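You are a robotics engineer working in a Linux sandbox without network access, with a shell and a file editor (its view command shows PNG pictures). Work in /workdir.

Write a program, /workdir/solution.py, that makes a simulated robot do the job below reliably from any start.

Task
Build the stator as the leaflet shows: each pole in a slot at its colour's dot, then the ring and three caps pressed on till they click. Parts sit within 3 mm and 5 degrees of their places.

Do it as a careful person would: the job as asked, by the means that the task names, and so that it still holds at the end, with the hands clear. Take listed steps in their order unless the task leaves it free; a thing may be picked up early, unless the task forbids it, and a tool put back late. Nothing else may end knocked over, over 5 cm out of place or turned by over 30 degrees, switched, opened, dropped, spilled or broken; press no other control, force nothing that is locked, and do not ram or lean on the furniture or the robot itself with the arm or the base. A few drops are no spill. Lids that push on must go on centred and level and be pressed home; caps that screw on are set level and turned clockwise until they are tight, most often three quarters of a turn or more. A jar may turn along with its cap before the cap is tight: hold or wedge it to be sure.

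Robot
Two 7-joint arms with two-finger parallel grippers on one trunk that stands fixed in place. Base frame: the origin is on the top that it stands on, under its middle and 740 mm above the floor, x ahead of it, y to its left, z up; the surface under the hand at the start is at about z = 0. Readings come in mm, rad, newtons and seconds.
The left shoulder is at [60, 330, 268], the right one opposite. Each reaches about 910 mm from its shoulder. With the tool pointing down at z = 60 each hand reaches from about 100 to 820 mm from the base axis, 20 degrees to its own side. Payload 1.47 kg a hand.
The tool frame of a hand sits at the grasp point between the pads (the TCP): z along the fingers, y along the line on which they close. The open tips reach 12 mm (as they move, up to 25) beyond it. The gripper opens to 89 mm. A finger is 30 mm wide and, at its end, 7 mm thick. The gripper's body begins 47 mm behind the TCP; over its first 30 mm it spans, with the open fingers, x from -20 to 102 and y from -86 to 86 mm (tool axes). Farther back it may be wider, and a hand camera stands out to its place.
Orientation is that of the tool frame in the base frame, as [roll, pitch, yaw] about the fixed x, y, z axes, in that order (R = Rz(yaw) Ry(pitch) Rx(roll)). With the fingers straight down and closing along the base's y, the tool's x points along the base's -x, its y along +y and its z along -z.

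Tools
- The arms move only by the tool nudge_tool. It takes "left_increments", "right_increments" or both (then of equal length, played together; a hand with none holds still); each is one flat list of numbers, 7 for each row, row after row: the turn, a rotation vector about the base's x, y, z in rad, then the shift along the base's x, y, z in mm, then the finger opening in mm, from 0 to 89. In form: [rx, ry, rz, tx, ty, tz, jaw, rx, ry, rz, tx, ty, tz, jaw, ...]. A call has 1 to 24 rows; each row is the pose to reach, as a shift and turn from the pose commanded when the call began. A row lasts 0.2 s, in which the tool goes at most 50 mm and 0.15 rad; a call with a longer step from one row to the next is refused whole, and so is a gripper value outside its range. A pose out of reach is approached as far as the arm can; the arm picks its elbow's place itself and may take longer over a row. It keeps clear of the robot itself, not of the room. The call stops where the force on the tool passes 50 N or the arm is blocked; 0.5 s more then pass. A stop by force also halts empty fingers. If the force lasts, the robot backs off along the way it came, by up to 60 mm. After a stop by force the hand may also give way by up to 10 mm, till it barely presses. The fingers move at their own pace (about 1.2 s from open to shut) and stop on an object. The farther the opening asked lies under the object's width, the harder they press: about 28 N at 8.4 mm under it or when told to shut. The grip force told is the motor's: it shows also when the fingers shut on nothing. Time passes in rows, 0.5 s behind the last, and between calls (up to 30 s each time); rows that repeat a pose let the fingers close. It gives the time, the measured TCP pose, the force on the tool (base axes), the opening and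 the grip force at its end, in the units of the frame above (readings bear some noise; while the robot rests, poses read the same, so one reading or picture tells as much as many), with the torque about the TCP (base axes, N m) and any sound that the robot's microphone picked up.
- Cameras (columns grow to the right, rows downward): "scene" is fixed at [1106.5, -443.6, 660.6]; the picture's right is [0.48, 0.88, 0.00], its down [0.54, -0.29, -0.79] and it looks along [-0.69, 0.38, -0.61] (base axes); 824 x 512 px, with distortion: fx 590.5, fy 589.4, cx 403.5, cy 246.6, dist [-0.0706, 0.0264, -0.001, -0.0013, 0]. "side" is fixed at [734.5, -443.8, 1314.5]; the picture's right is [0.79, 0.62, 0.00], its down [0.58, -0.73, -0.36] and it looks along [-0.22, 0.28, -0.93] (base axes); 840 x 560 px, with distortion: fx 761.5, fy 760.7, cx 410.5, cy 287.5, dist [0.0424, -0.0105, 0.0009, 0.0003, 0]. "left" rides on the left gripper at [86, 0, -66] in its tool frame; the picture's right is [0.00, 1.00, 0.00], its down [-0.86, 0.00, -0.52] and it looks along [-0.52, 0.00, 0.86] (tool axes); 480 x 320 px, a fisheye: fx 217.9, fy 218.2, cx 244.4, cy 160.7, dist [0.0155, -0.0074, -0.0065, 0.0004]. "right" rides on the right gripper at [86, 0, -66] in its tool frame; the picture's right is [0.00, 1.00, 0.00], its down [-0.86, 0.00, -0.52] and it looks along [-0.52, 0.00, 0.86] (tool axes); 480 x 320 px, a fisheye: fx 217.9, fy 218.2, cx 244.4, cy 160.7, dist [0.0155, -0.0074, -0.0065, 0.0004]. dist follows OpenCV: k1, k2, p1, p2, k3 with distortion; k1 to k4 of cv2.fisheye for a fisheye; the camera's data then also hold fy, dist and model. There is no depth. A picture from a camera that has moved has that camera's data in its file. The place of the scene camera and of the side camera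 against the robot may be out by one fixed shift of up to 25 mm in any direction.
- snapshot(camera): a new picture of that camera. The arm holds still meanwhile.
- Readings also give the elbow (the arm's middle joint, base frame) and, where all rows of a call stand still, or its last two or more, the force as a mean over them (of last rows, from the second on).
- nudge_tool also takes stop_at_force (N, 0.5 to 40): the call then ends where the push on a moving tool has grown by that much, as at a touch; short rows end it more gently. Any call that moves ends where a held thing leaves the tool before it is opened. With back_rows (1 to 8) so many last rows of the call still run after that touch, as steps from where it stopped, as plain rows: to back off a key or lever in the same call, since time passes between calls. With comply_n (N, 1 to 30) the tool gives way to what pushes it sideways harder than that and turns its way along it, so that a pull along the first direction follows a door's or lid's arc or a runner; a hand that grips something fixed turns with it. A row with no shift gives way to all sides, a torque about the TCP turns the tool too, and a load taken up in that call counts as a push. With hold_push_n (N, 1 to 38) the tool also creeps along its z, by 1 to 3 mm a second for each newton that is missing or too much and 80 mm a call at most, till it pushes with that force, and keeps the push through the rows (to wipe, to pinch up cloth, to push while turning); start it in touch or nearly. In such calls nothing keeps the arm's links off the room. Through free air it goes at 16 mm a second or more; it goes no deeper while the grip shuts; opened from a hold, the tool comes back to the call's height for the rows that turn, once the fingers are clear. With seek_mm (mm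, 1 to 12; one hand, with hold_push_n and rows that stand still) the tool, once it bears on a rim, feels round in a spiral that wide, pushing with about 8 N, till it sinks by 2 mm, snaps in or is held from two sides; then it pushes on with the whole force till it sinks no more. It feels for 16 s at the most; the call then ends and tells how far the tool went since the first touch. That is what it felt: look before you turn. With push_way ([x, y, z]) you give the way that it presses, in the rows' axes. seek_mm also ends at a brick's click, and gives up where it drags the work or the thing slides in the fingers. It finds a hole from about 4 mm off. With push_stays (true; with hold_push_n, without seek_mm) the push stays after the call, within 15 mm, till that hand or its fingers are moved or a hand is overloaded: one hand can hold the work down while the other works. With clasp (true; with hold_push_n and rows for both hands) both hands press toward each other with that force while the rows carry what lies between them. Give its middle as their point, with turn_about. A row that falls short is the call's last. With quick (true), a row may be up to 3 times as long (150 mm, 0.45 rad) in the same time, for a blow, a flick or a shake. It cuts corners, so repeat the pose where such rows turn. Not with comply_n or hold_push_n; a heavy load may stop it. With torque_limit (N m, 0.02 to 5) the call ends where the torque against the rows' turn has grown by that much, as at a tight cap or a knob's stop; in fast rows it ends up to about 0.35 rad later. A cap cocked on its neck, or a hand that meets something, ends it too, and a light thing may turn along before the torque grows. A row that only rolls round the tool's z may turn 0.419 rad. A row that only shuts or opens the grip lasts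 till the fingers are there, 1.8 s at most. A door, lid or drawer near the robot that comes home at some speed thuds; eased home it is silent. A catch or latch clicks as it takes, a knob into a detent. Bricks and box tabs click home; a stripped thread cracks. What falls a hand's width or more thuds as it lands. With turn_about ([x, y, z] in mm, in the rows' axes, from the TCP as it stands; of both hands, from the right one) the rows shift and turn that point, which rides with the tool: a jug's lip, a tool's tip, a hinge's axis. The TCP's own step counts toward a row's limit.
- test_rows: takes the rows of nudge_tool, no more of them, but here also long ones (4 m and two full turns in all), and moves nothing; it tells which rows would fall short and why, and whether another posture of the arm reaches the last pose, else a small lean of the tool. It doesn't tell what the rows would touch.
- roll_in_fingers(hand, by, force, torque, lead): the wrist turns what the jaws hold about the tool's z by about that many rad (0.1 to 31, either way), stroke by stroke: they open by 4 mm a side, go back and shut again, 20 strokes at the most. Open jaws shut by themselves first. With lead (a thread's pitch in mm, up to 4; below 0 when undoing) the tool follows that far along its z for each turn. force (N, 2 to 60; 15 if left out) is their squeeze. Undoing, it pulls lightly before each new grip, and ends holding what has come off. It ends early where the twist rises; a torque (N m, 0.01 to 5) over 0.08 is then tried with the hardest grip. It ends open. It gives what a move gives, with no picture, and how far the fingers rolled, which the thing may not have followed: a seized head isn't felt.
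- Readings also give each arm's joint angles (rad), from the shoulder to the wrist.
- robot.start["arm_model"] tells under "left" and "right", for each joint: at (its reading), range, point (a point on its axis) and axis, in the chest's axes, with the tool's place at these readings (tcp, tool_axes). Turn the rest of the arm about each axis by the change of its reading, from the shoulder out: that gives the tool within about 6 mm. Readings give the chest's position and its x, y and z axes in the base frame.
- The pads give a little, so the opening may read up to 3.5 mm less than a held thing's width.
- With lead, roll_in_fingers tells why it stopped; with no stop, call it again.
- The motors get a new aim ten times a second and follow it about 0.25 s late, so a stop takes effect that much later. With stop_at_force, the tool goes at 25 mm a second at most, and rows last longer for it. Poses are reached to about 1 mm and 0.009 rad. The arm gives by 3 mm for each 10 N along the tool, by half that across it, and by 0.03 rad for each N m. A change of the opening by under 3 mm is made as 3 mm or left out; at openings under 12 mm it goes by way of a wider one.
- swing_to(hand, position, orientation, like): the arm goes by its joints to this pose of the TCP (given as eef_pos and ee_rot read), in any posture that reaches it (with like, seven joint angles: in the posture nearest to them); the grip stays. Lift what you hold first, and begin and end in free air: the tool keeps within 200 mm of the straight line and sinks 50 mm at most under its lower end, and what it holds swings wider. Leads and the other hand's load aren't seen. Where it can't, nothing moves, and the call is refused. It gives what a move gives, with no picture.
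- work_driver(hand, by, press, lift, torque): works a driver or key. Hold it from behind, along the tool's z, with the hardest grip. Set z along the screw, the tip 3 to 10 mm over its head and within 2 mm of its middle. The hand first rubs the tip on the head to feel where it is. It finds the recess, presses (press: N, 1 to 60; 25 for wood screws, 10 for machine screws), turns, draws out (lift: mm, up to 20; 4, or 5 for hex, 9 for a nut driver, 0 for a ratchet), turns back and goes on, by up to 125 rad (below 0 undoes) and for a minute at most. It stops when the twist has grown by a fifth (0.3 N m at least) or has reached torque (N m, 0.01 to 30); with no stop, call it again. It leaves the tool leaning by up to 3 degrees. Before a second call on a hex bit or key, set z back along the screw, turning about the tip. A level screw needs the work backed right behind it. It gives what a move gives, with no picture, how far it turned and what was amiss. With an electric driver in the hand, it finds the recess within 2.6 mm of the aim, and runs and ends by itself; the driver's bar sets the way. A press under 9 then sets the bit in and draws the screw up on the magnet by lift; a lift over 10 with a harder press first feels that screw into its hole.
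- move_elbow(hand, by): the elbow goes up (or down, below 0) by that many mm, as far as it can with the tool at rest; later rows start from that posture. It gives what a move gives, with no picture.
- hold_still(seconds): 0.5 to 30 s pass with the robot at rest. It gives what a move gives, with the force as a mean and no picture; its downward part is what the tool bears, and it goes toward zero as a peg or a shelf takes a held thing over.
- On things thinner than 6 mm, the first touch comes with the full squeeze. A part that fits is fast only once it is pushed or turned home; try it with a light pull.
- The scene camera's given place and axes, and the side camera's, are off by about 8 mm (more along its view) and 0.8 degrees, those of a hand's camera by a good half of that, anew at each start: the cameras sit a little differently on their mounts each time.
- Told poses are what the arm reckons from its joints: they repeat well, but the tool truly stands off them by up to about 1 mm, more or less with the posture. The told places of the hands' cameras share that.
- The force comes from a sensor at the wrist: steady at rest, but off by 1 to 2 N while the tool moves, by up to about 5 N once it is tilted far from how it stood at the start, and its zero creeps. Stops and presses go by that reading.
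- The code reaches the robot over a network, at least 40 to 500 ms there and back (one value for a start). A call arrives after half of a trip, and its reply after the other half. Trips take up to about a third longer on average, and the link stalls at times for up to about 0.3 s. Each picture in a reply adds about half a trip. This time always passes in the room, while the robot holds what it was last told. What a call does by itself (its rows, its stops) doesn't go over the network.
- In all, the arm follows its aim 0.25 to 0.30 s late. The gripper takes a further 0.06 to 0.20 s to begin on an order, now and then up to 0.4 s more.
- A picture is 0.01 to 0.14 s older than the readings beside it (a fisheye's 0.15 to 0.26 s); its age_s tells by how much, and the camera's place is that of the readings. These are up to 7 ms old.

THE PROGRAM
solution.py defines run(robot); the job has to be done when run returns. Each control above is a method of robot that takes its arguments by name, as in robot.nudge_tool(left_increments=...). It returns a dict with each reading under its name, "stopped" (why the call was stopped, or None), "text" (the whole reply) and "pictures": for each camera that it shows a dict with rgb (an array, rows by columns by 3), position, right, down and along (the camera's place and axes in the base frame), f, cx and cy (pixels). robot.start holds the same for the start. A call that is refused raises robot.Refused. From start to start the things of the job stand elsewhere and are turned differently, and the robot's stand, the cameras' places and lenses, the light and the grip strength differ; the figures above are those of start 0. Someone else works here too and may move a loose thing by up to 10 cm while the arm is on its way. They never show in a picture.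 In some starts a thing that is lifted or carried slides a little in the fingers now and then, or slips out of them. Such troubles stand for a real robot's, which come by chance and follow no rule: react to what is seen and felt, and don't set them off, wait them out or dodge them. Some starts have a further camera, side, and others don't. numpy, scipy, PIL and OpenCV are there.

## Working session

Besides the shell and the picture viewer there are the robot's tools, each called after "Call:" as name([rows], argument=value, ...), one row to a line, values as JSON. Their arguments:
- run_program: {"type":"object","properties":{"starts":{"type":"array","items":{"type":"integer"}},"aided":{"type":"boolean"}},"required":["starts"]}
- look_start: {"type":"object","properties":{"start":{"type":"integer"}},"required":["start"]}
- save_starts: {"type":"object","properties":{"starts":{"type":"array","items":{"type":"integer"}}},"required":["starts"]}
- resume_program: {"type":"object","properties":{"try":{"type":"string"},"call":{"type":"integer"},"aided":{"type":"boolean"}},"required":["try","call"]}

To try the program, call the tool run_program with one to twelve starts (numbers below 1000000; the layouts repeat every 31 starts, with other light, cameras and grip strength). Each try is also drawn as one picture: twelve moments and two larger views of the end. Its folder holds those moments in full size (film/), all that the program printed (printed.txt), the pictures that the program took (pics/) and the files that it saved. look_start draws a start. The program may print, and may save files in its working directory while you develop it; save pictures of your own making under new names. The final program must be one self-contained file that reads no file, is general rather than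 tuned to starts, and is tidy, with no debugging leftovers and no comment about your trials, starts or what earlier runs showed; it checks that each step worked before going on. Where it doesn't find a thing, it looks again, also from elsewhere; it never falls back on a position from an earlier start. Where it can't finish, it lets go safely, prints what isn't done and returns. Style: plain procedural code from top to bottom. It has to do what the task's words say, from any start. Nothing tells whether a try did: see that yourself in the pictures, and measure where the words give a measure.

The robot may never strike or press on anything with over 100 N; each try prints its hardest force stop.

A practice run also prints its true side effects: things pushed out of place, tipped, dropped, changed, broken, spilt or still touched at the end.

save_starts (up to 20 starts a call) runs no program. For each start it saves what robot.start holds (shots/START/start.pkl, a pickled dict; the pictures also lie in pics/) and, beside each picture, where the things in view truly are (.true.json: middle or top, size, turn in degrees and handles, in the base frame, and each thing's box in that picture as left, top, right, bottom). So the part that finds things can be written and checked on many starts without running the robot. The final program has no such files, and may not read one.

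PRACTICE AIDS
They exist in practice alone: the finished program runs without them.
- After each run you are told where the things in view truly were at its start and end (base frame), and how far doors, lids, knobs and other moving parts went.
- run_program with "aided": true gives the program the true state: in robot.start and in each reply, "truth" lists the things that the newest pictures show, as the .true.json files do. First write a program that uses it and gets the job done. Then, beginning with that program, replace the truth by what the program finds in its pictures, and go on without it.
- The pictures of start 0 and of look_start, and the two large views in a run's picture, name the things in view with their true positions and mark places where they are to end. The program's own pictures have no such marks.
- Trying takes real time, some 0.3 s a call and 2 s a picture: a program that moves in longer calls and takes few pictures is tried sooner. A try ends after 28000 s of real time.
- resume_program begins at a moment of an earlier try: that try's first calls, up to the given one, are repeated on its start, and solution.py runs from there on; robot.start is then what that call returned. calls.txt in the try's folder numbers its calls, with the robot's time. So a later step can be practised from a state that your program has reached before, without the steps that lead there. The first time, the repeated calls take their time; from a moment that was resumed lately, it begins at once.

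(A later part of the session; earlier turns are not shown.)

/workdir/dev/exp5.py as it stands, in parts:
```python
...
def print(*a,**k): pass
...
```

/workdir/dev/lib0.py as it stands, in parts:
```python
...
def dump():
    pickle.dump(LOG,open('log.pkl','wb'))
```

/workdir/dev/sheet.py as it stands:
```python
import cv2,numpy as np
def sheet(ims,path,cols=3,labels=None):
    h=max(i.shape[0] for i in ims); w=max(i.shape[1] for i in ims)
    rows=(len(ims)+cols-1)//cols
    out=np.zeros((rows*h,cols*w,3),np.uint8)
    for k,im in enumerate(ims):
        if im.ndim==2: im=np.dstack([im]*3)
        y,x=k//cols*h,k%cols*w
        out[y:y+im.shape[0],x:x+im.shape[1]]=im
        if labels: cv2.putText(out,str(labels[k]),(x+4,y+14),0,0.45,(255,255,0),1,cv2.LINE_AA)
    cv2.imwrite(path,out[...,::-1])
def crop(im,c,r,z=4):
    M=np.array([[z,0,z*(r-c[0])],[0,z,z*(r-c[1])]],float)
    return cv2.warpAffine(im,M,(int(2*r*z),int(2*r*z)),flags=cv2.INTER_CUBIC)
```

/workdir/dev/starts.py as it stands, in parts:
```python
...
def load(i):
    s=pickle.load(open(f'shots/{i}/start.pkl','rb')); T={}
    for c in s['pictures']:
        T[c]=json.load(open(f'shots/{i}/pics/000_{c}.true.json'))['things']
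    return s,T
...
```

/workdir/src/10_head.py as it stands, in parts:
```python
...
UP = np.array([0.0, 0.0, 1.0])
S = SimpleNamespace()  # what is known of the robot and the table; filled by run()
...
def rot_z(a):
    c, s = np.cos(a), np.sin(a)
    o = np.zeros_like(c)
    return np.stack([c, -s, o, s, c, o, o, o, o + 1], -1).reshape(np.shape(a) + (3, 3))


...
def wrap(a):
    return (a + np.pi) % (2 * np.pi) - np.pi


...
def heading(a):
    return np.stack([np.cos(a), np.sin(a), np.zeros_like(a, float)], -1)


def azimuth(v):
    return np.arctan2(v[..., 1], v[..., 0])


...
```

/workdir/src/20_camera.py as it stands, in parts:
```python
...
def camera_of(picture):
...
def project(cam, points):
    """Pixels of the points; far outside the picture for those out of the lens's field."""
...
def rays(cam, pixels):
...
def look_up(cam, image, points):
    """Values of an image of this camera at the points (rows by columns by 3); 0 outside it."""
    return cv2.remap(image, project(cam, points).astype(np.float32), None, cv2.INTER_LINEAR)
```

Call:
run_program(starts=[0,5,6], aided=true)

```text
start 0: the program ran to its end; ended at 33 s after 24 calls; force stops 0; side effects: none; picture: runs/009_start0/film.png
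truly, at the start (base frame, mm): stator carrier middle [472.0, 46.0, 32.0], turned -179.0 degrees; red stator pole middle [437.0, -137.0, 19.0], turned 58.0 degrees; yellow stator pole middle [658.0, -23.0, 19.0], turned -155.0 degrees; blue stator pole middle [322.0, -108.0, 19.0], turned -86.0 degrees; red stator pole middle [609.0, -94.0, 19.0], turned -106.0 degrees; yellow stator pole middle [231.0, 10.0, 19.0], turned 66.0 degrees; blue stator pole middle [526.0, -151.0, 19.0], turned -168.0 degrees; red stator pole middle [158.0, -120.0, 19.0], turned -99.0 degrees; yellow stator pole middle [434.0, -69.0, 19.0], turned -98.0 degrees; blue stator pole middle [589.0, 66.0, 19.0], turned 73.0 degrees; connection ring middle [173.0, 105.0, 14.0], turned 111.0 degrees; masking cap middle [712.0, -17.0, 9.0], turned -56.0 degrees; masking cap middle [828.0, -49.0, 9.0], turned 131.0 degrees; masking cap middle [635.0, 148.0, 9.0], turned 7.0 degrees; stator leaflet middle [439.0, 328.0, 133.0], turned -4.0 degrees
truly, at the end (base frame, mm): stator carrier middle [472.0, 46.0, 32.0], turned -179.0 degrees; red stator pole middle [437.0, -137.0, 19.0], turned 58.0 degrees; yellow stator pole middle [658.0, -23.0, 19.0], turned -155.0 degrees; blue stator pole middle [322.0, -108.0, 19.0], turned -86.0 degrees; red stator pole middle [609.0, -94.0, 19.0], turned -106.0 degrees; yellow stator pole middle [231.0, 10.0, 19.0], turned 66.0 degrees; blue stator pole middle [526.0, -151.0, 19.0], turned -168.0 degrees; red stator pole middle [158.0, -120.0, 19.0], turned -99.0 degrees; yellow stator pole middle [434.0, -69.0, 19.0], turned -98.0 degrees; blue stator pole middle [589.0, 66.0, 19.0], turned 73.0 degrees; connection ring middle [173.0, 105.0, 14.0],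 turned 111.0 degrees; masking cap middle [712.0, -17.0, 9.0], turned -56.0 degrees; masking cap middle [828.0, -49.0, 9.0], turned 131.0 degrees; masking cap middle [635.0, 148.0, 9.0], turned 7.0 degrees; stator leaflet middle [439.0, 328.0, 133.0], turned -4.0 degrees

start 5: the program ran to its end; ended at 28 s after 24 calls; force stops 0; side effects: none; picture: runs/009_start5/film.png
truly, at the start (base frame, mm): stator carrier middle [281.0, 307.0, 32.0], turned -88.0 degrees; red stator pole middle [146.0, 428.0, 19.0], turned -160.0 degrees; yellow stator pole middle [344.0, 91.0, 19.0], turned 132.0 degrees; blue stator pole middle [333.0, 510.0, 19.0], turned -28.0 degrees; red stator pole middle [455.0, 295.0, 19.0], turned -173.0 degrees; yellow stator pole middle [490.0, 382.0, 19.0], turned 61.0 degrees; blue stator pole middle [290.0, 160.0, 19.0], turned 67.0 degrees; red stator pole middle [196.0, 504.0, 19.0], turned 133.0 degrees; yellow stator pole middle [406.0, 423.0, 19.0], turned -177.0 degrees; blue stator pole middle [385.0, 178.0, 19.0], turned -28.0 degrees; connection ring middle [460.0, 549.0, 14.0], turned 132.0 degrees; masking cap middle [247.0, 72.0, 9.0], turned 17.0 degrees; masking cap middle [420.0, -79.0, 9.0], turned 81.0 degrees; masking cap middle [436.0, 116.0, 9.0], turned -63.0 degrees
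truly, at the end (base frame, mm): stator carrier middle [281.0, 307.0, 32.0], turned -88.0 degrees; red stator pole middle [146.0, 428.0, 19.0], turned -160.0 degrees; yellow stator pole middle [344.0, 91.0, 19.0], turned 132.0 degrees; blue stator pole middle [333.0, 510.0, 19.0], turned -28.0 degrees; red stator pole middle [455.0, 295.0, 19.0], turned -173.0 degrees; yellow stator pole middle [490.0, 382.0, 19.0], turned 61.0 degrees; blue stator pole middle [290.0, 160.0, 19.0], turned 67.0 degrees; red stator pole middle [196.0, 504.0, 19.0], turned 133.0 degrees; yellow stator pole middle [406.0, 423.0, 19.0], turned -177.0 degrees; blue stator pole middle [385.0, 178.0, 19.0], turned -28.0 degrees; connection ring middle [460.0, 549.0, 14.0], turned 132.0 degrees; masking cap middle [247.0, 72.0, 9.0], turned 17.0 degrees; masking cap middle [420.0, -79.0, 9.0], turned 81.0 degrees; masking cap middle [436.0, 116.0, 9.0], turned -63.0 degrees

start 6: the program ran to its end; ended at 27 s after 24 calls; force stops 0; side effects: none; picture: runs/009_start6/film.png
truly, at the start (base frame, mm): stator carrier middle [215.0, -39.0, 32.0], turned 71.0 degrees; red stator pole middle [60.0, 70.0, 19.0], turned -171.0 degrees; yellow stator pole middle [212.0, -250.0, 19.0], turned -84.0 degrees; blue stator pole middle [87.0, 153.0, 19.0], turned 116.0 degrees; red stator pole middle [149.0, -259.0, 19.0], turned -46.0 degrees; yellow stator pole middle [188.0, 217.0, 19.0], turned -106.0 degrees; blue stator pole middle [28.0, -135.0, 19.0], turned -56.0 degrees; red stator pole middle [311.0, 308.0, 19.0], turned 169.0 degrees; yellow stator pole middle [158.0, 139.0, 19.0], turned 172.0 degrees; blue stator pole middle [263.0, -176.0, 19.0],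 turned -92.0 degrees; connection ring middle [299.0, 191.0, 14.0], turned -71.0 degrees; masking cap middle [281.0, -345.0, 9.0], turned -10.0 degrees; masking cap middle [196.0, -340.0, 9.0], turned -127.0 degrees; masking cap middle [297.0, -231.0, 9.0], turned -151.0 degrees; stator leaflet middle [517.0, 89.0, 133.0], turned -79.0 degrees; blue stator bench bin middle [555.0, -420.0, 50.0], turned -88.0 degrees
truly, at the end (base frame, mm): stator carrier middle [215.0, -39.0, 32.0], turned 71.0 degrees; red stator pole middle [60.0, 70.0, 19.0], turned -171.0 degrees; yellow stator pole middle [212.0, -250.0, 19.0], turned -84.0 degrees; blue stator pole middle [87.0, 153.0, 19.0], turned 116.0 degrees; red stator pole middle [149.0, -259.0, 19.0], turned -46.0 degrees; yellow stator pole middle [188.0, 217.0, 19.0], turned -106.0 degrees; blue stator pole middle [28.0, -135.0, 19.0], turned -56.0 degrees; red stator pole middle [311.0, 308.0, 19.0], turned 169.0 degrees; yellow stator pole middle [158.0, 139.0, 19.0], turned 172.0 degrees; blue stator pole middle [263.0, -176.0, 19.0], turned -92.0 degrees; connection ring middle [299.0, 191.0, 14.0], turned -71.0 degrees; masking cap middle [281.0, -345.0, 9.0], turned -10.0 degrees; masking cap middle [196.0, -340.0, 9.0], turned -127.0 degrees; masking cap middle [297.0, -231.0, 9.0], turned -151.0 degrees; stator leaflet middle [517.0, 89.0, 133.0], turned -79.0 degrees; blue stator bench bin middle [555.0, -420.0, 50.0], turned -88.0 degrees
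```

```bash
cd /workdir; cat > dev/env.py <<'E'
import sys,glob,pickle,json,time; sys.path.insert(0,'/workdir/dev')
from sheet import sheet,crop
for f in sorted(glob.glob('/workdir/src/*.py')): exec(compile(open(f).read(),f,'exec'))
np.set_printoptions(precision=2,suppress=True,linewidth=200)
E
python - <<'E'
exec(open('dev/env.py').read())
ims=[]
for k in (5,6):
    log=pickle.load(open(f'runs/009_start{k}/log.pkl','rb'))
    ims+=[r['pictures'][h]['rgb'] for h,r in log[1:]]
sheet(ims,'view/a.png',4)
E
cat runs/009_start6/printed.txt | head -8
```

```text
left [-0.05  0.    0.06  0.   -0.01 -0.    0.01] None 1.1
left [ 0.04  0.   -0.05 -0.    0.01  0.   -0.01] None 4.8
left [ 0.05 -0.   -0.05 -0.    0.01  0.   -0.  ] None 8.5
left [ 0.07 -0.   -0.09  0.    0.02 -0.   -0.01] None 12.1
right [ 0.03  0.   -0.02  0.   -0.01 -0.    0.01] None 14.3
right [ 0.    0.   -0.    0.   -0.   -0.    0.01] None 18.0
right [ 0.09  0.02 -0.06  0.   -0.04 -0.01  0.03] None 21.7
right [ 0.11  0.03 -0.08  0.01 -0.04 -0.01  0.05] None 25.4
```

View /workdir/view/a.png

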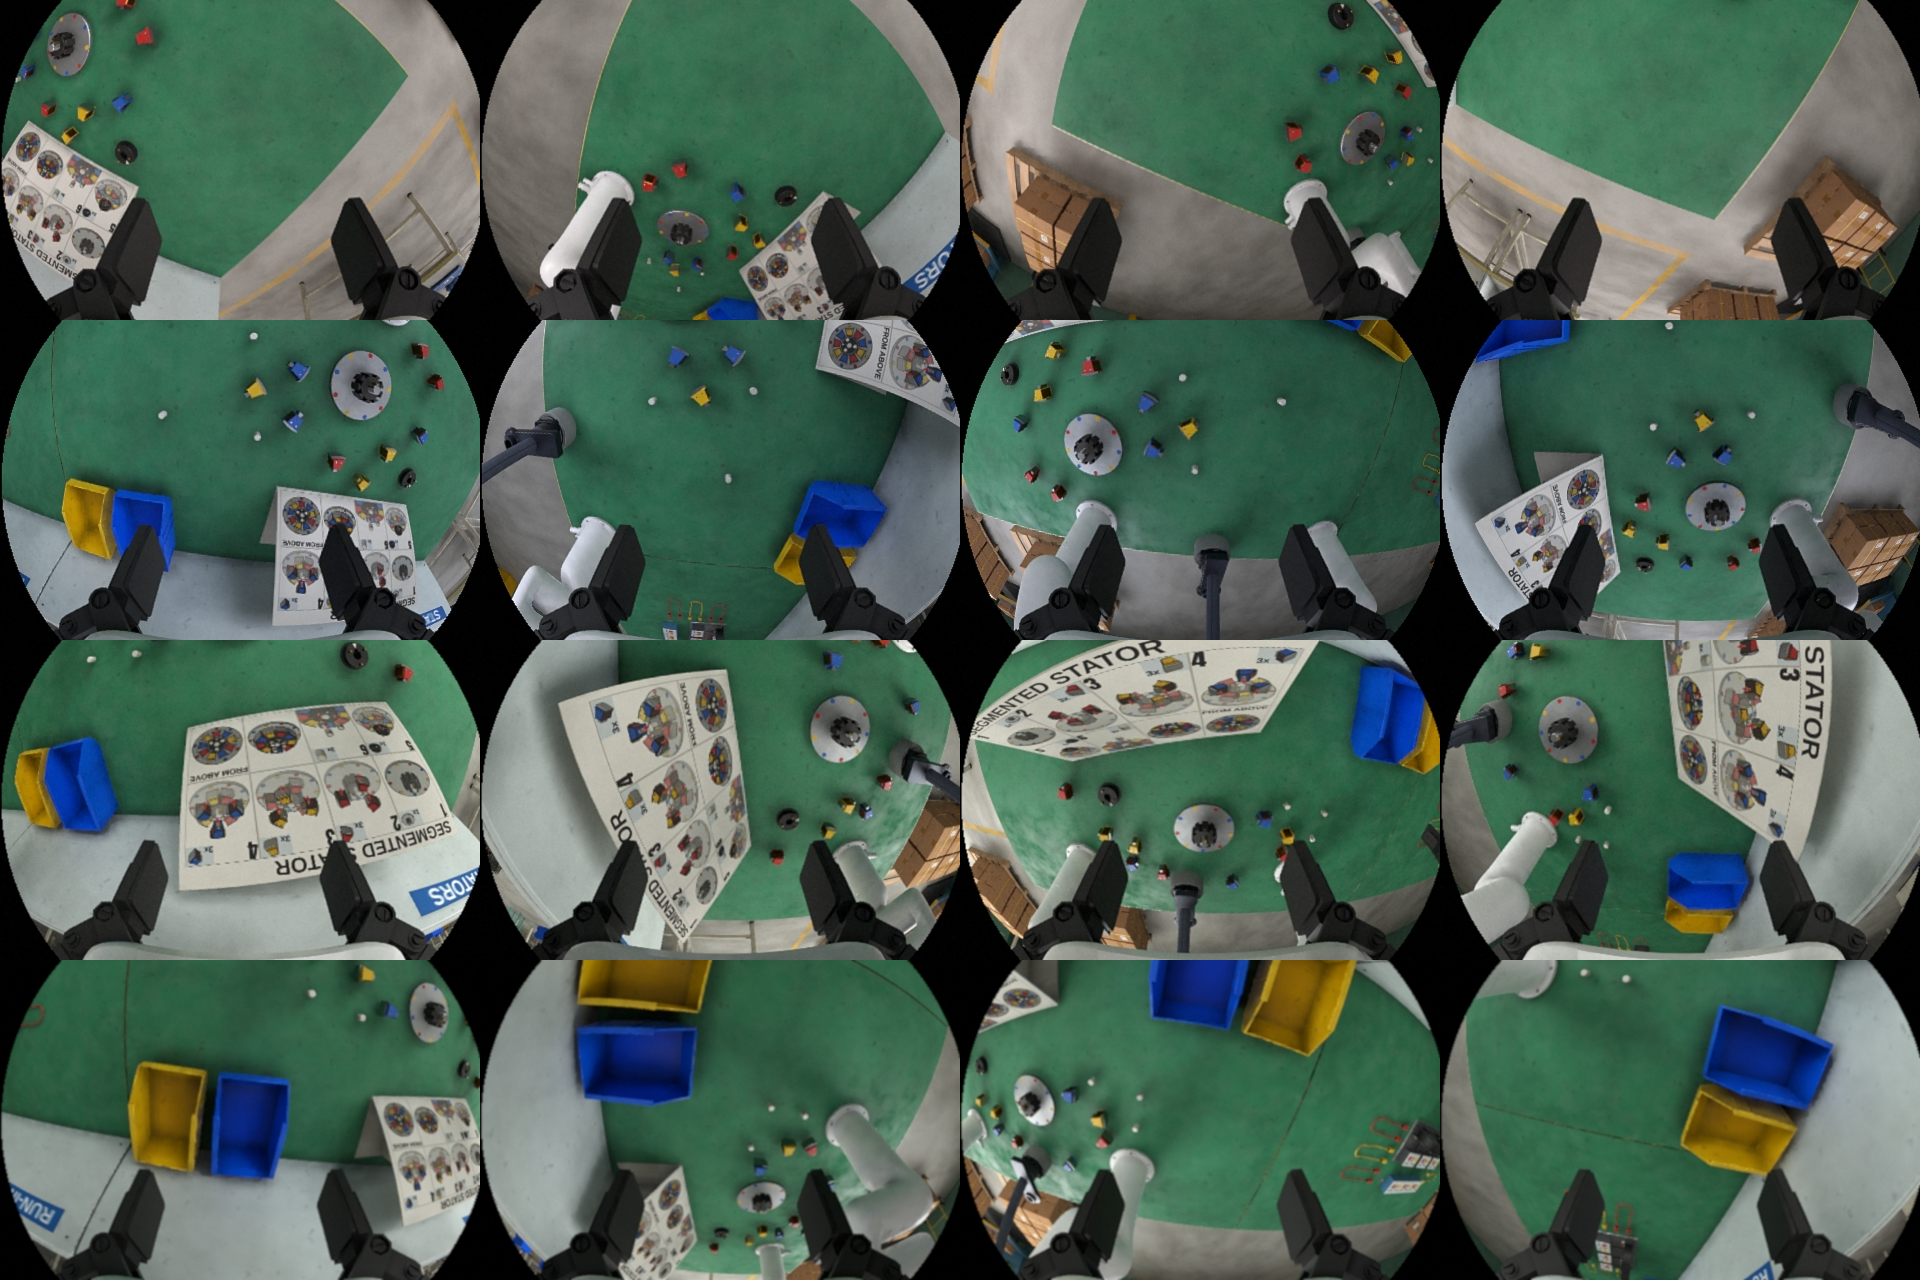

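```bash
cd /workdir; python - <<'E'
exec(open('dev/env.py').read())
log=pickle.load(open(f'runs/009_start6/log.pkl','rb'))
cams=[camera_of(r['pictures'][h]) for h,r in log[1:]]
def tri(obs):
    M=np.zeros((3,3)); b=np.zeros(3)
    for k,uv in obs:
        c=cams[k]; v=rays(c,np.array(uv,float)); N=np.eye(3)-np.outer(v,v); M+=N; b+=N@c.origin
    return np.linalg.solve(M,b)
for obs in ([(0,(187,87)),(1,(247,30)),(2,(298,92)),(4,(374,137))],[(0,(180,250)),(1,(80,62)),(3,(355,221)),(4,(404,265))]):
    P=tri(obs); print(P,(P-[517,89,0])@rot_z(np.radians(-79)))
E
```

```text
[ 459.47 -133.39    6.49] [207.33 -98.9    6.49]
[ 606.1  -108.37  263.05] [210.74  49.8  263.05]
```

```bash
cd /workdir; cat > src/40_room.py <<'E'
# ---------------------------------------------------------------- the room

CELL = 5.0
GRID = np.stack(np.meshgrid(np.arange(-300, 1200, CELL), np.arange(-900, 1000, CELL), [0.0], indexing="ij"), -1)[:, :, 0]
LEAFLET_HALF_WIDTH, LEAFLET_HEIGHT, LEAFLET_DEPTH, LEAFLET_LEAN = 212.0, 268.0, 195.0, 0.56
CLUTTER_HEIGHT = 110.0


def on_grid(values, points):
    index = np.round((points[..., :2] - GRID[0, 0, :2]) / CELL).astype(int)
    return values[np.clip(index[..., 0], 0, len(GRID) - 1), np.clip(index[..., 1], 0, GRID.shape[1] - 1)]


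def disc(radius):
    return cv2.getStructuringElement(cv2.MORPH_ELLIPSE, (2 * int(radius) + 1,) * 2)


def mat_mask(cam):
    """Pixels that show the green mat, lit or in shadow."""
    r, g, b = np.moveaxis(np.log(cv2.GaussianBlur(cam.rgb.astype(np.float32), (0, 0), 0.8) + 6), -1, 0)
    sure = (g - r > 0.25) & (g - b > 0.1)
    if sure.sum() < 200:
        return sure
    return (g - r > 0.55 * np.median((g - r)[sure])) & (g - b > 0.4 * np.median((g - b)[sure]))


def map_room(cams):
    """Finds the free mat, the leaflet and the partition behind it. A point seen against the mat is free."""
    levels = (0, 50, 100, 150)
    free, paper, seen = np.zeros((3, len(levels)) + GRID.shape[:2])
    for cam in cams:
        mat = mat_mask(cam)
        light = (cam.rgb.min(2) > np.median(cam.rgb[mat, 1])) if mat.any() else mat
        layers = np.float32(np.dstack([cv2.erode(np.uint8(mat), disc(1)), light, cam.rgb.max(2) > 50]))
        for i, z in enumerate(levels):
            found = look_up(cam, layers, GRID + z * UP)
            free[i] = np.maximum(free[i], found[..., 0])
            paper[i] += found[..., 1]
            seen[i] += found[..., 2]
    paper /= np.maximum(seen, 1)
    pieces = cv2.connectedComponents(cv2.morphologyEx(np.uint8(free[0] > 0.5), cv2.MORPH_CLOSE, disc(2)))[1]
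    mat = pieces == np.argmax(np.bincount(pieces[pieces > 0]))

    # The leaflet: a leaning board of paper with free room before its foot and beside it.
    foot = GRID[(cv2.dilate(np.uint8(mat), disc(2)) > 0) & ~mat]
    best = -np.inf
    for yaw in np.radians(np.arange(0, 360, 3)):
        back, along = heading(yaw), heading(yaw + np.pi / 2)
        across = np.linspace(-1, 1, 9)[:, None] * (LEAFLET_HALF_WIDTH - 12) * along
        beside = np.array([[-1], [1]]) * (LEAFLET_HALF_WIDTH + 10) * along
        score = on_grid(free[0], foot[:, None] + across - 10 * back).sum(1)
        for i, z in enumerate(levels):
            board = foot[:, None] + (z * LEAFLET_LEAN + 10) * back
            score += 2 * on_grid(free[i], board + beside).sum(1) + on_grid(paper[i] - free[i], board + across).sum(1)
        if score.max() > best:
            best, S.leaflet = score.max(), (foot[np.argmax(score)], rot_z(yaw))

    # The partition: the straight edge of the mat that lies nearest behind the leaflet.
    origin, axes = S.leaflet
    normals = heading(azimuth(axes[:, 0]) + np.radians(np.arange(-35, 35.1, 0.5)))
    reach = GRID[mat] @ normals.T
    edge = np.percentile(reach, 99.9, axis=0)
    k = np.argmin(edge - normals @ origin)
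    S.wall = (normals[k], edge[k])

    # Whatever else is wider than the carrier and is not mat counts as clutter, such as bins.
    clutter = cv2.morphologyEx(np.uint8(~mat), cv2.MORPH_OPEN, disc(12))
    S.to_clutter = cv2.distanceTransform(1 - clutter, cv2.DIST_L2, 5) * CELL
    S.to_mat = cv2.distanceTransform(np.uint8(~mat), cv2.DIST_L2, 5) * CELL


E
cat > dev/t8.py <<'E'
exec(open('dev/env.py').read())
def draw_room(lab=''):
    im=np.zeros(GRID.shape[:2]+(3,),np.uint8); im[S.to_mat==0]=(0,120,0); im[S.to_clutter==0]=(90,90,90)
    px=lambda P:np.int32((P[:,1::-1]-GRID[0,0,1::-1])/CELL)
    o,A=S.leaflet
    cv2.polylines(im,[px(o+np.array([[0,-212,0],[0,212,0],[195,212,0],[195,-212,0]])@A.T)],True,(255,0,255),1)
    n,d=S.wall;t=np.cross(UP,n)
    cv2.polylines(im,[px(np.array([n*d+t*1500,n*d-t*1500]))],False,(255,0,0),1)
    return np.ascontiguousarray(im[::-1,::-1])
if __name__=='__main__':
  ims=[]
  for k in (0,5,6):
    log=pickle.load(open(f'runs/009_start{k}/log.pkl','rb'))
    cams=[camera_of(r['pictures'][h]) for h,r in log[1:]]
    t=time.time();map_room(cams);o,A=S.leaflet
    print(k,o+A[:,0]*96.5,np.degrees(azimuth(A[:,0]))-90,S.wall,time.time()-t)
    ims.append(draw_room())
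  sheet(ims,'view/a.png',3)
E
python dev/t8.py
```

```text
0 [440.09 330.97   0.  ] -6.0 (array([0.14, 0.99, 0.  ]), np.float64(490.4885192617042)) 7.579562425613403
5 [656.5 395.    0. ] -90.0 (array([1.  , 0.01, 0.  ]), np.float64(838.3902446547107)) 4.115906238555908
6 [514.39  95.06   0.  ] -78.0 (array([ 1., -0.,  0.]), np.float64(670.0)) 6.459128141403198
```

View /workdir/view/a.png

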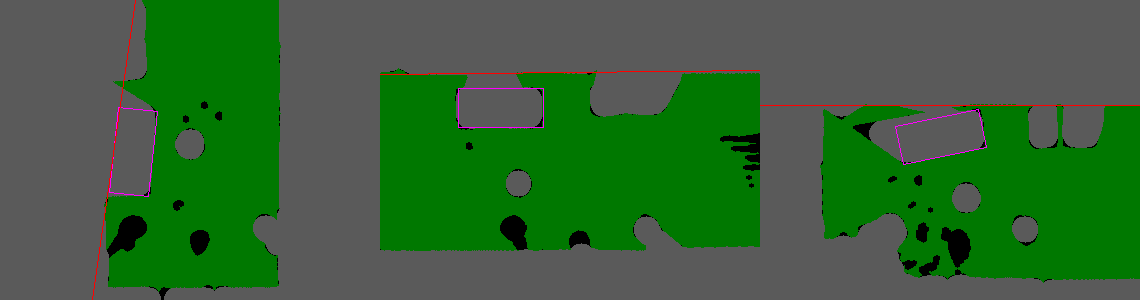

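```bash
cd /workdir; python - <<'E'
s=open('src/40_room.py').read()
a=s.index("def map_room"); 
s=s[:a]+'''def map_room(cams):
    """Finds the mat, the leaflet, the partition and the bins. A point seen against the mat is free."""
    levels = (0, 50, 100, 150)
    free, paper, bright, seen = np.zeros((4, len(levels)) + GRID.shape[:2])
    for cam in cams:
        mat, high, low = mat_mask(cam), cam.rgb.max(2), cam.rgb.min(2)
        layers = np.float32(np.dstack([cv2.erode(np.uint8(mat), disc(1)), low > np.median(cam.rgb[..., 1]) * 0.9,
                                       (high > 50) & (low < 0.35 * high) & ~mat, high > 50]))
        for i, z in enumerate(levels):
            found = look_up(cam, layers, GRID + z * UP)
            free[i] = np.maximum(free[i], found[..., 0])
            paper[i] += found[..., 1]
            bright[i] += found[..., 2]
            seen[i] += found[..., 3]
    paper, bright = paper / np.maximum(seen, 1), bright / np.maximum(seen, 1)
    pieces = cv2.connectedComponents(cv2.morphologyEx(np.uint8(free[0] > 0.5), cv2.MORPH_CLOSE, disc(2)))[1]
    mat = pieces == np.argmax(np.bincount(pieces[pieces > 0]))
    S.to_mat = cv2.distanceTransform(np.uint8(~mat), cv2.DIST_L2, 5) * CELL
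    S.mat_depth = cv2.distanceTransform(np.uint8(mat), cv2.DIST_L2, 5) * CELL
    bins = cv2.morphologyEx(np.uint8((bright[0] > 0.5) & ~mat), cv2.MORPH_OPEN, disc(8))
    S.to_bins = cv2.distanceTransform(1 - bins, cv2.DIST_L2, 5) * CELL

    # The leaflet: a leaning board of paper with free room before its foot and beside it.
    foot = GRID[(S.to_mat > 0) & (S.to_mat < 2 * CELL)]
    best = -np.inf
    for yaw in np.radians(np.arange(0, 360, 3)):
        back, along = heading(yaw), heading(yaw + np.pi / 2)
        across = np.linspace(-1, 1, 9)[:, None] * (LEAFLET_HALF_WIDTH - 12) * along
        beside = np.array([[-1], [1]]) * (LEAFLET_HALF_WIDTH + 10) * along
        score = on_grid(free[0], foot[:, None] + across - 10 * back).sum(1)
        for z, is_free, is_board in zip(levels, free, paper - free):
            board = foot[:, None] + (z * LEAFLET_LEAN + 10) * back
            score += 2 * on_grid(is_free, board + beside).sum(1) + on_grid(is_board, board + across).sum(1)
        if score.max() > best:
            best, S.leaflet = score.max(), (foot[np.argmax(score)], rot_z(yaw))

    # The partition: the longest straight edge of the mat behind the leaflet.
    normals = heading(azimuth(S.leaflet[1][:, 0]) + np.radians(np.arange(-35, 35.1, 0.5)))
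    reach = GRID[mat] @ normals.T
    edge = np.percentile(reach, 99.8, axis=0)
    k = np.argmax((reach > edge - 15).sum(0))
    S.wall = (normals[k], edge[k])


'''
s=s.replace("CLUTTER_HEIGHT = 110.0","BIN_HEIGHT = 110.0")
open('src/40_room.py','w').write(s)
E
sed -i 's/S.to_clutter/S.to_bins/' dev/t8.py
cat >> dev/t8.py <<'E'
  from starts import load
  rooms={}
  for k in range(31):
    s,T=load(k);cams=[camera_of(p) for p in s['pictures'].values()]
    map_room(cams);o,A=S.leaflet
    L=([t for n in T for t in T[n] if t['name']=='stator leaflet']+[dict(centre=[656,395,0],yaw=-90)])[0]
    print(k,np.int32(o+A[:,0]*96.5-L['centre'])[:2],round(np.degrees(wrap(azimuth(A[:,0])-np.radians(90+L['yaw'])))),round(np.degrees(azimuth(S.wall[0]))),round(S.wall[1]),end=' | ')
    if k<21: ims.append(draw_room())
    rooms[k]=dict(vars(S))
  pickle.dump(rooms,open('dev/rooms.pkl','wb'))
  sheet([cv2.resize(i,None,fx=.7,fy=.7,interpolation=cv2.INTER_AREA) for i in ims],'view/a.png',6)
E
python dev/t8.py
```

```text
0 [440.09 330.97   0.  ] -6.0 (array([-0.07,  1.  ,  0.  ]), np.float64(458.90831196883863)) 6.5129075050354
5 [656.5 395.    0. ] -90.0 (array([ 1.  , -0.01,  0.  ]), np.float64(831.4713389852647)) 1.843963623046875
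6 [514.39  95.06   0.  ] -78.0 (array([1.  , 0.01, 0.  ]), np.float64(668.6373827787017)) 2.24277400970459
0 [ 6 22] -2 93 477 | 1 [ 2 15] -1 90 501 | 2 [ 9 13] 2 -2 832 | 3 [18  6] -178 180 95 | 4 [-6 13] -2 45 626 | 5 [-14  10] 0 0 826 | 6 [ 7 16] 1 -1 679 | 7 [17 24] -4 89 520 | 8 [3 4] 1 92 461 | 9 [ 0 12] 1 92 479 | 10 [-794 -397] 175 -135 318 | 11 [20 15] -178 -179 44 | 12 [1 6] 1 45 590 | 13 [ 3 16] 1 89 496 | 14 [11 -9] -4 -1 828 | 15 [25  0] 3 0 837 | 16 [ 6 -1] -2 0 720 | 17 [ 6 23] 2 44 636 | 18 [11 12] -180 -135 244 | 19 [3 9] 0 46 623 | 20 [ 2 -1] -2 0 775 | 21 [41  3] -3 -4 860 | 22 [ 4 -5] 1 0 820 | 23 [-495 -750] 177 -90 445 | 24 [35 52] 179 179 111 | 25 [17  7] 0 -1 814 | 26 [12 -1] -1 1 715 | 27 [ 5 14] 0 89 482 | 28 [ 8 23] 2 88 508 | 29 [-533 -776] -150 -178 36 | 30 [12 15] 3 45 651 | /workdir/src/40_room.py:47: RuntimeWarning: overflow encountered in multiply
  S.to_bins = cv2.distanceTransform(1 - bins, cv2.DIST_L2, 5) * CELL
```

View /workdir/view/a.png

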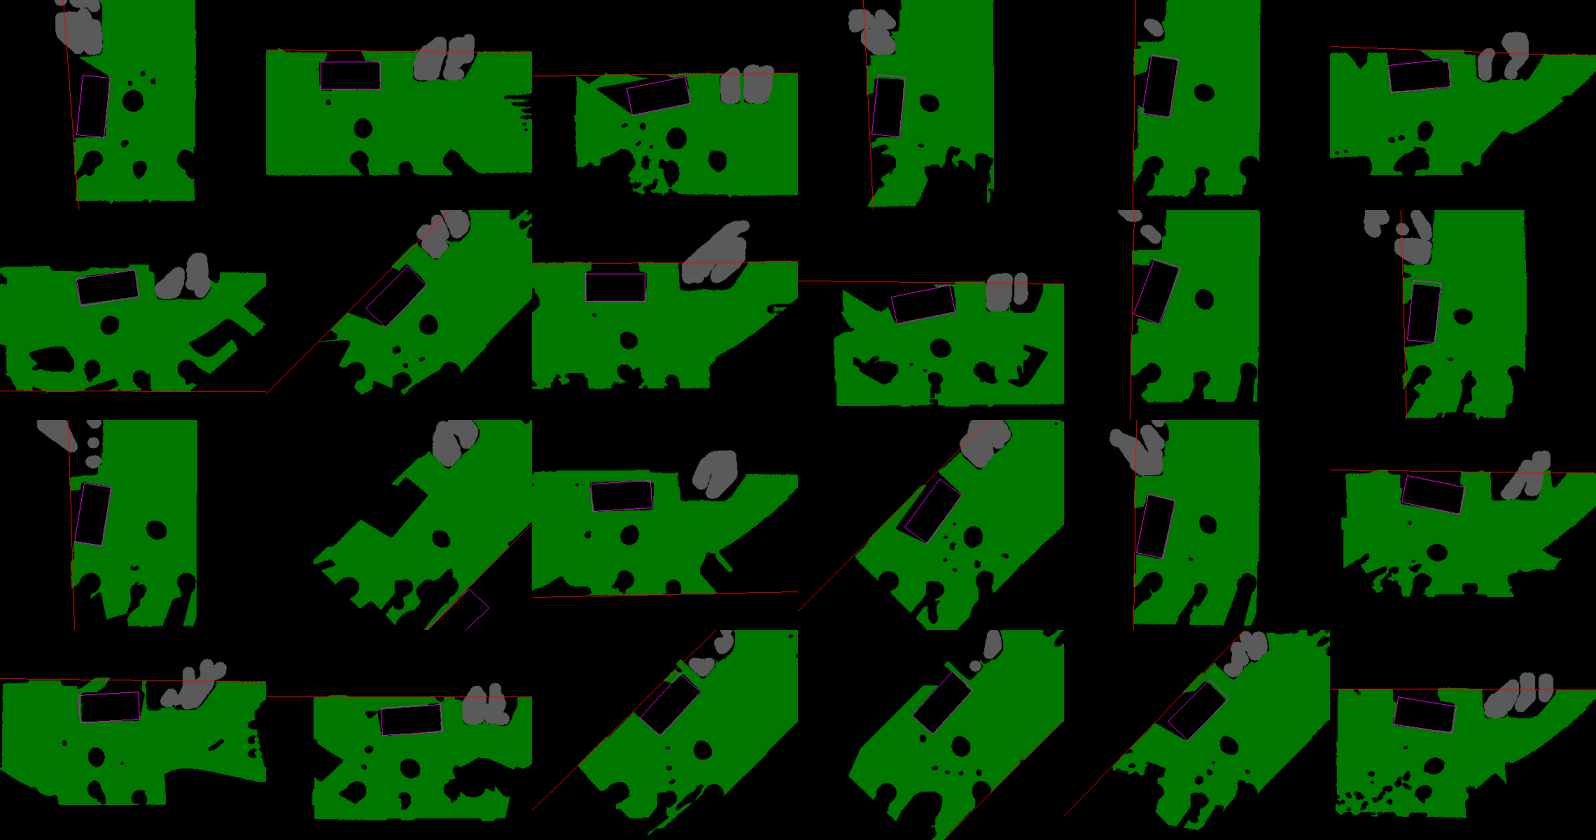

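```bash
cd /workdir; python - <<'E'
exec(open('dev/env.py').read())
log=pickle.load(open(f'runs/009_start0/log.pkl','rb'))
cams=[camera_of(r['pictures'][h]) for h,r in log[1:]]
ims=[]
for c in cams[:4]+cams[4:6]:
    im=c.rgb.copy(); m=np.uint8(mat_mask(c)); im[(m-cv2.erode(m,disc(1)))>0]=(255,255,0)
    for y,col in((460,(255,0,0)),(505,(0,255,255))):
        uv=project(c,np.c_[np.arange(-150,1100,25),np.full(50,y),np.zeros(50)])
        for u in uv: cv2.circle(im,tuple(np.int32(u)),1,col,-1)
    ims.append(im)
sheet(ims,'view/a.png',3)
E
```

```text
(no output)
```

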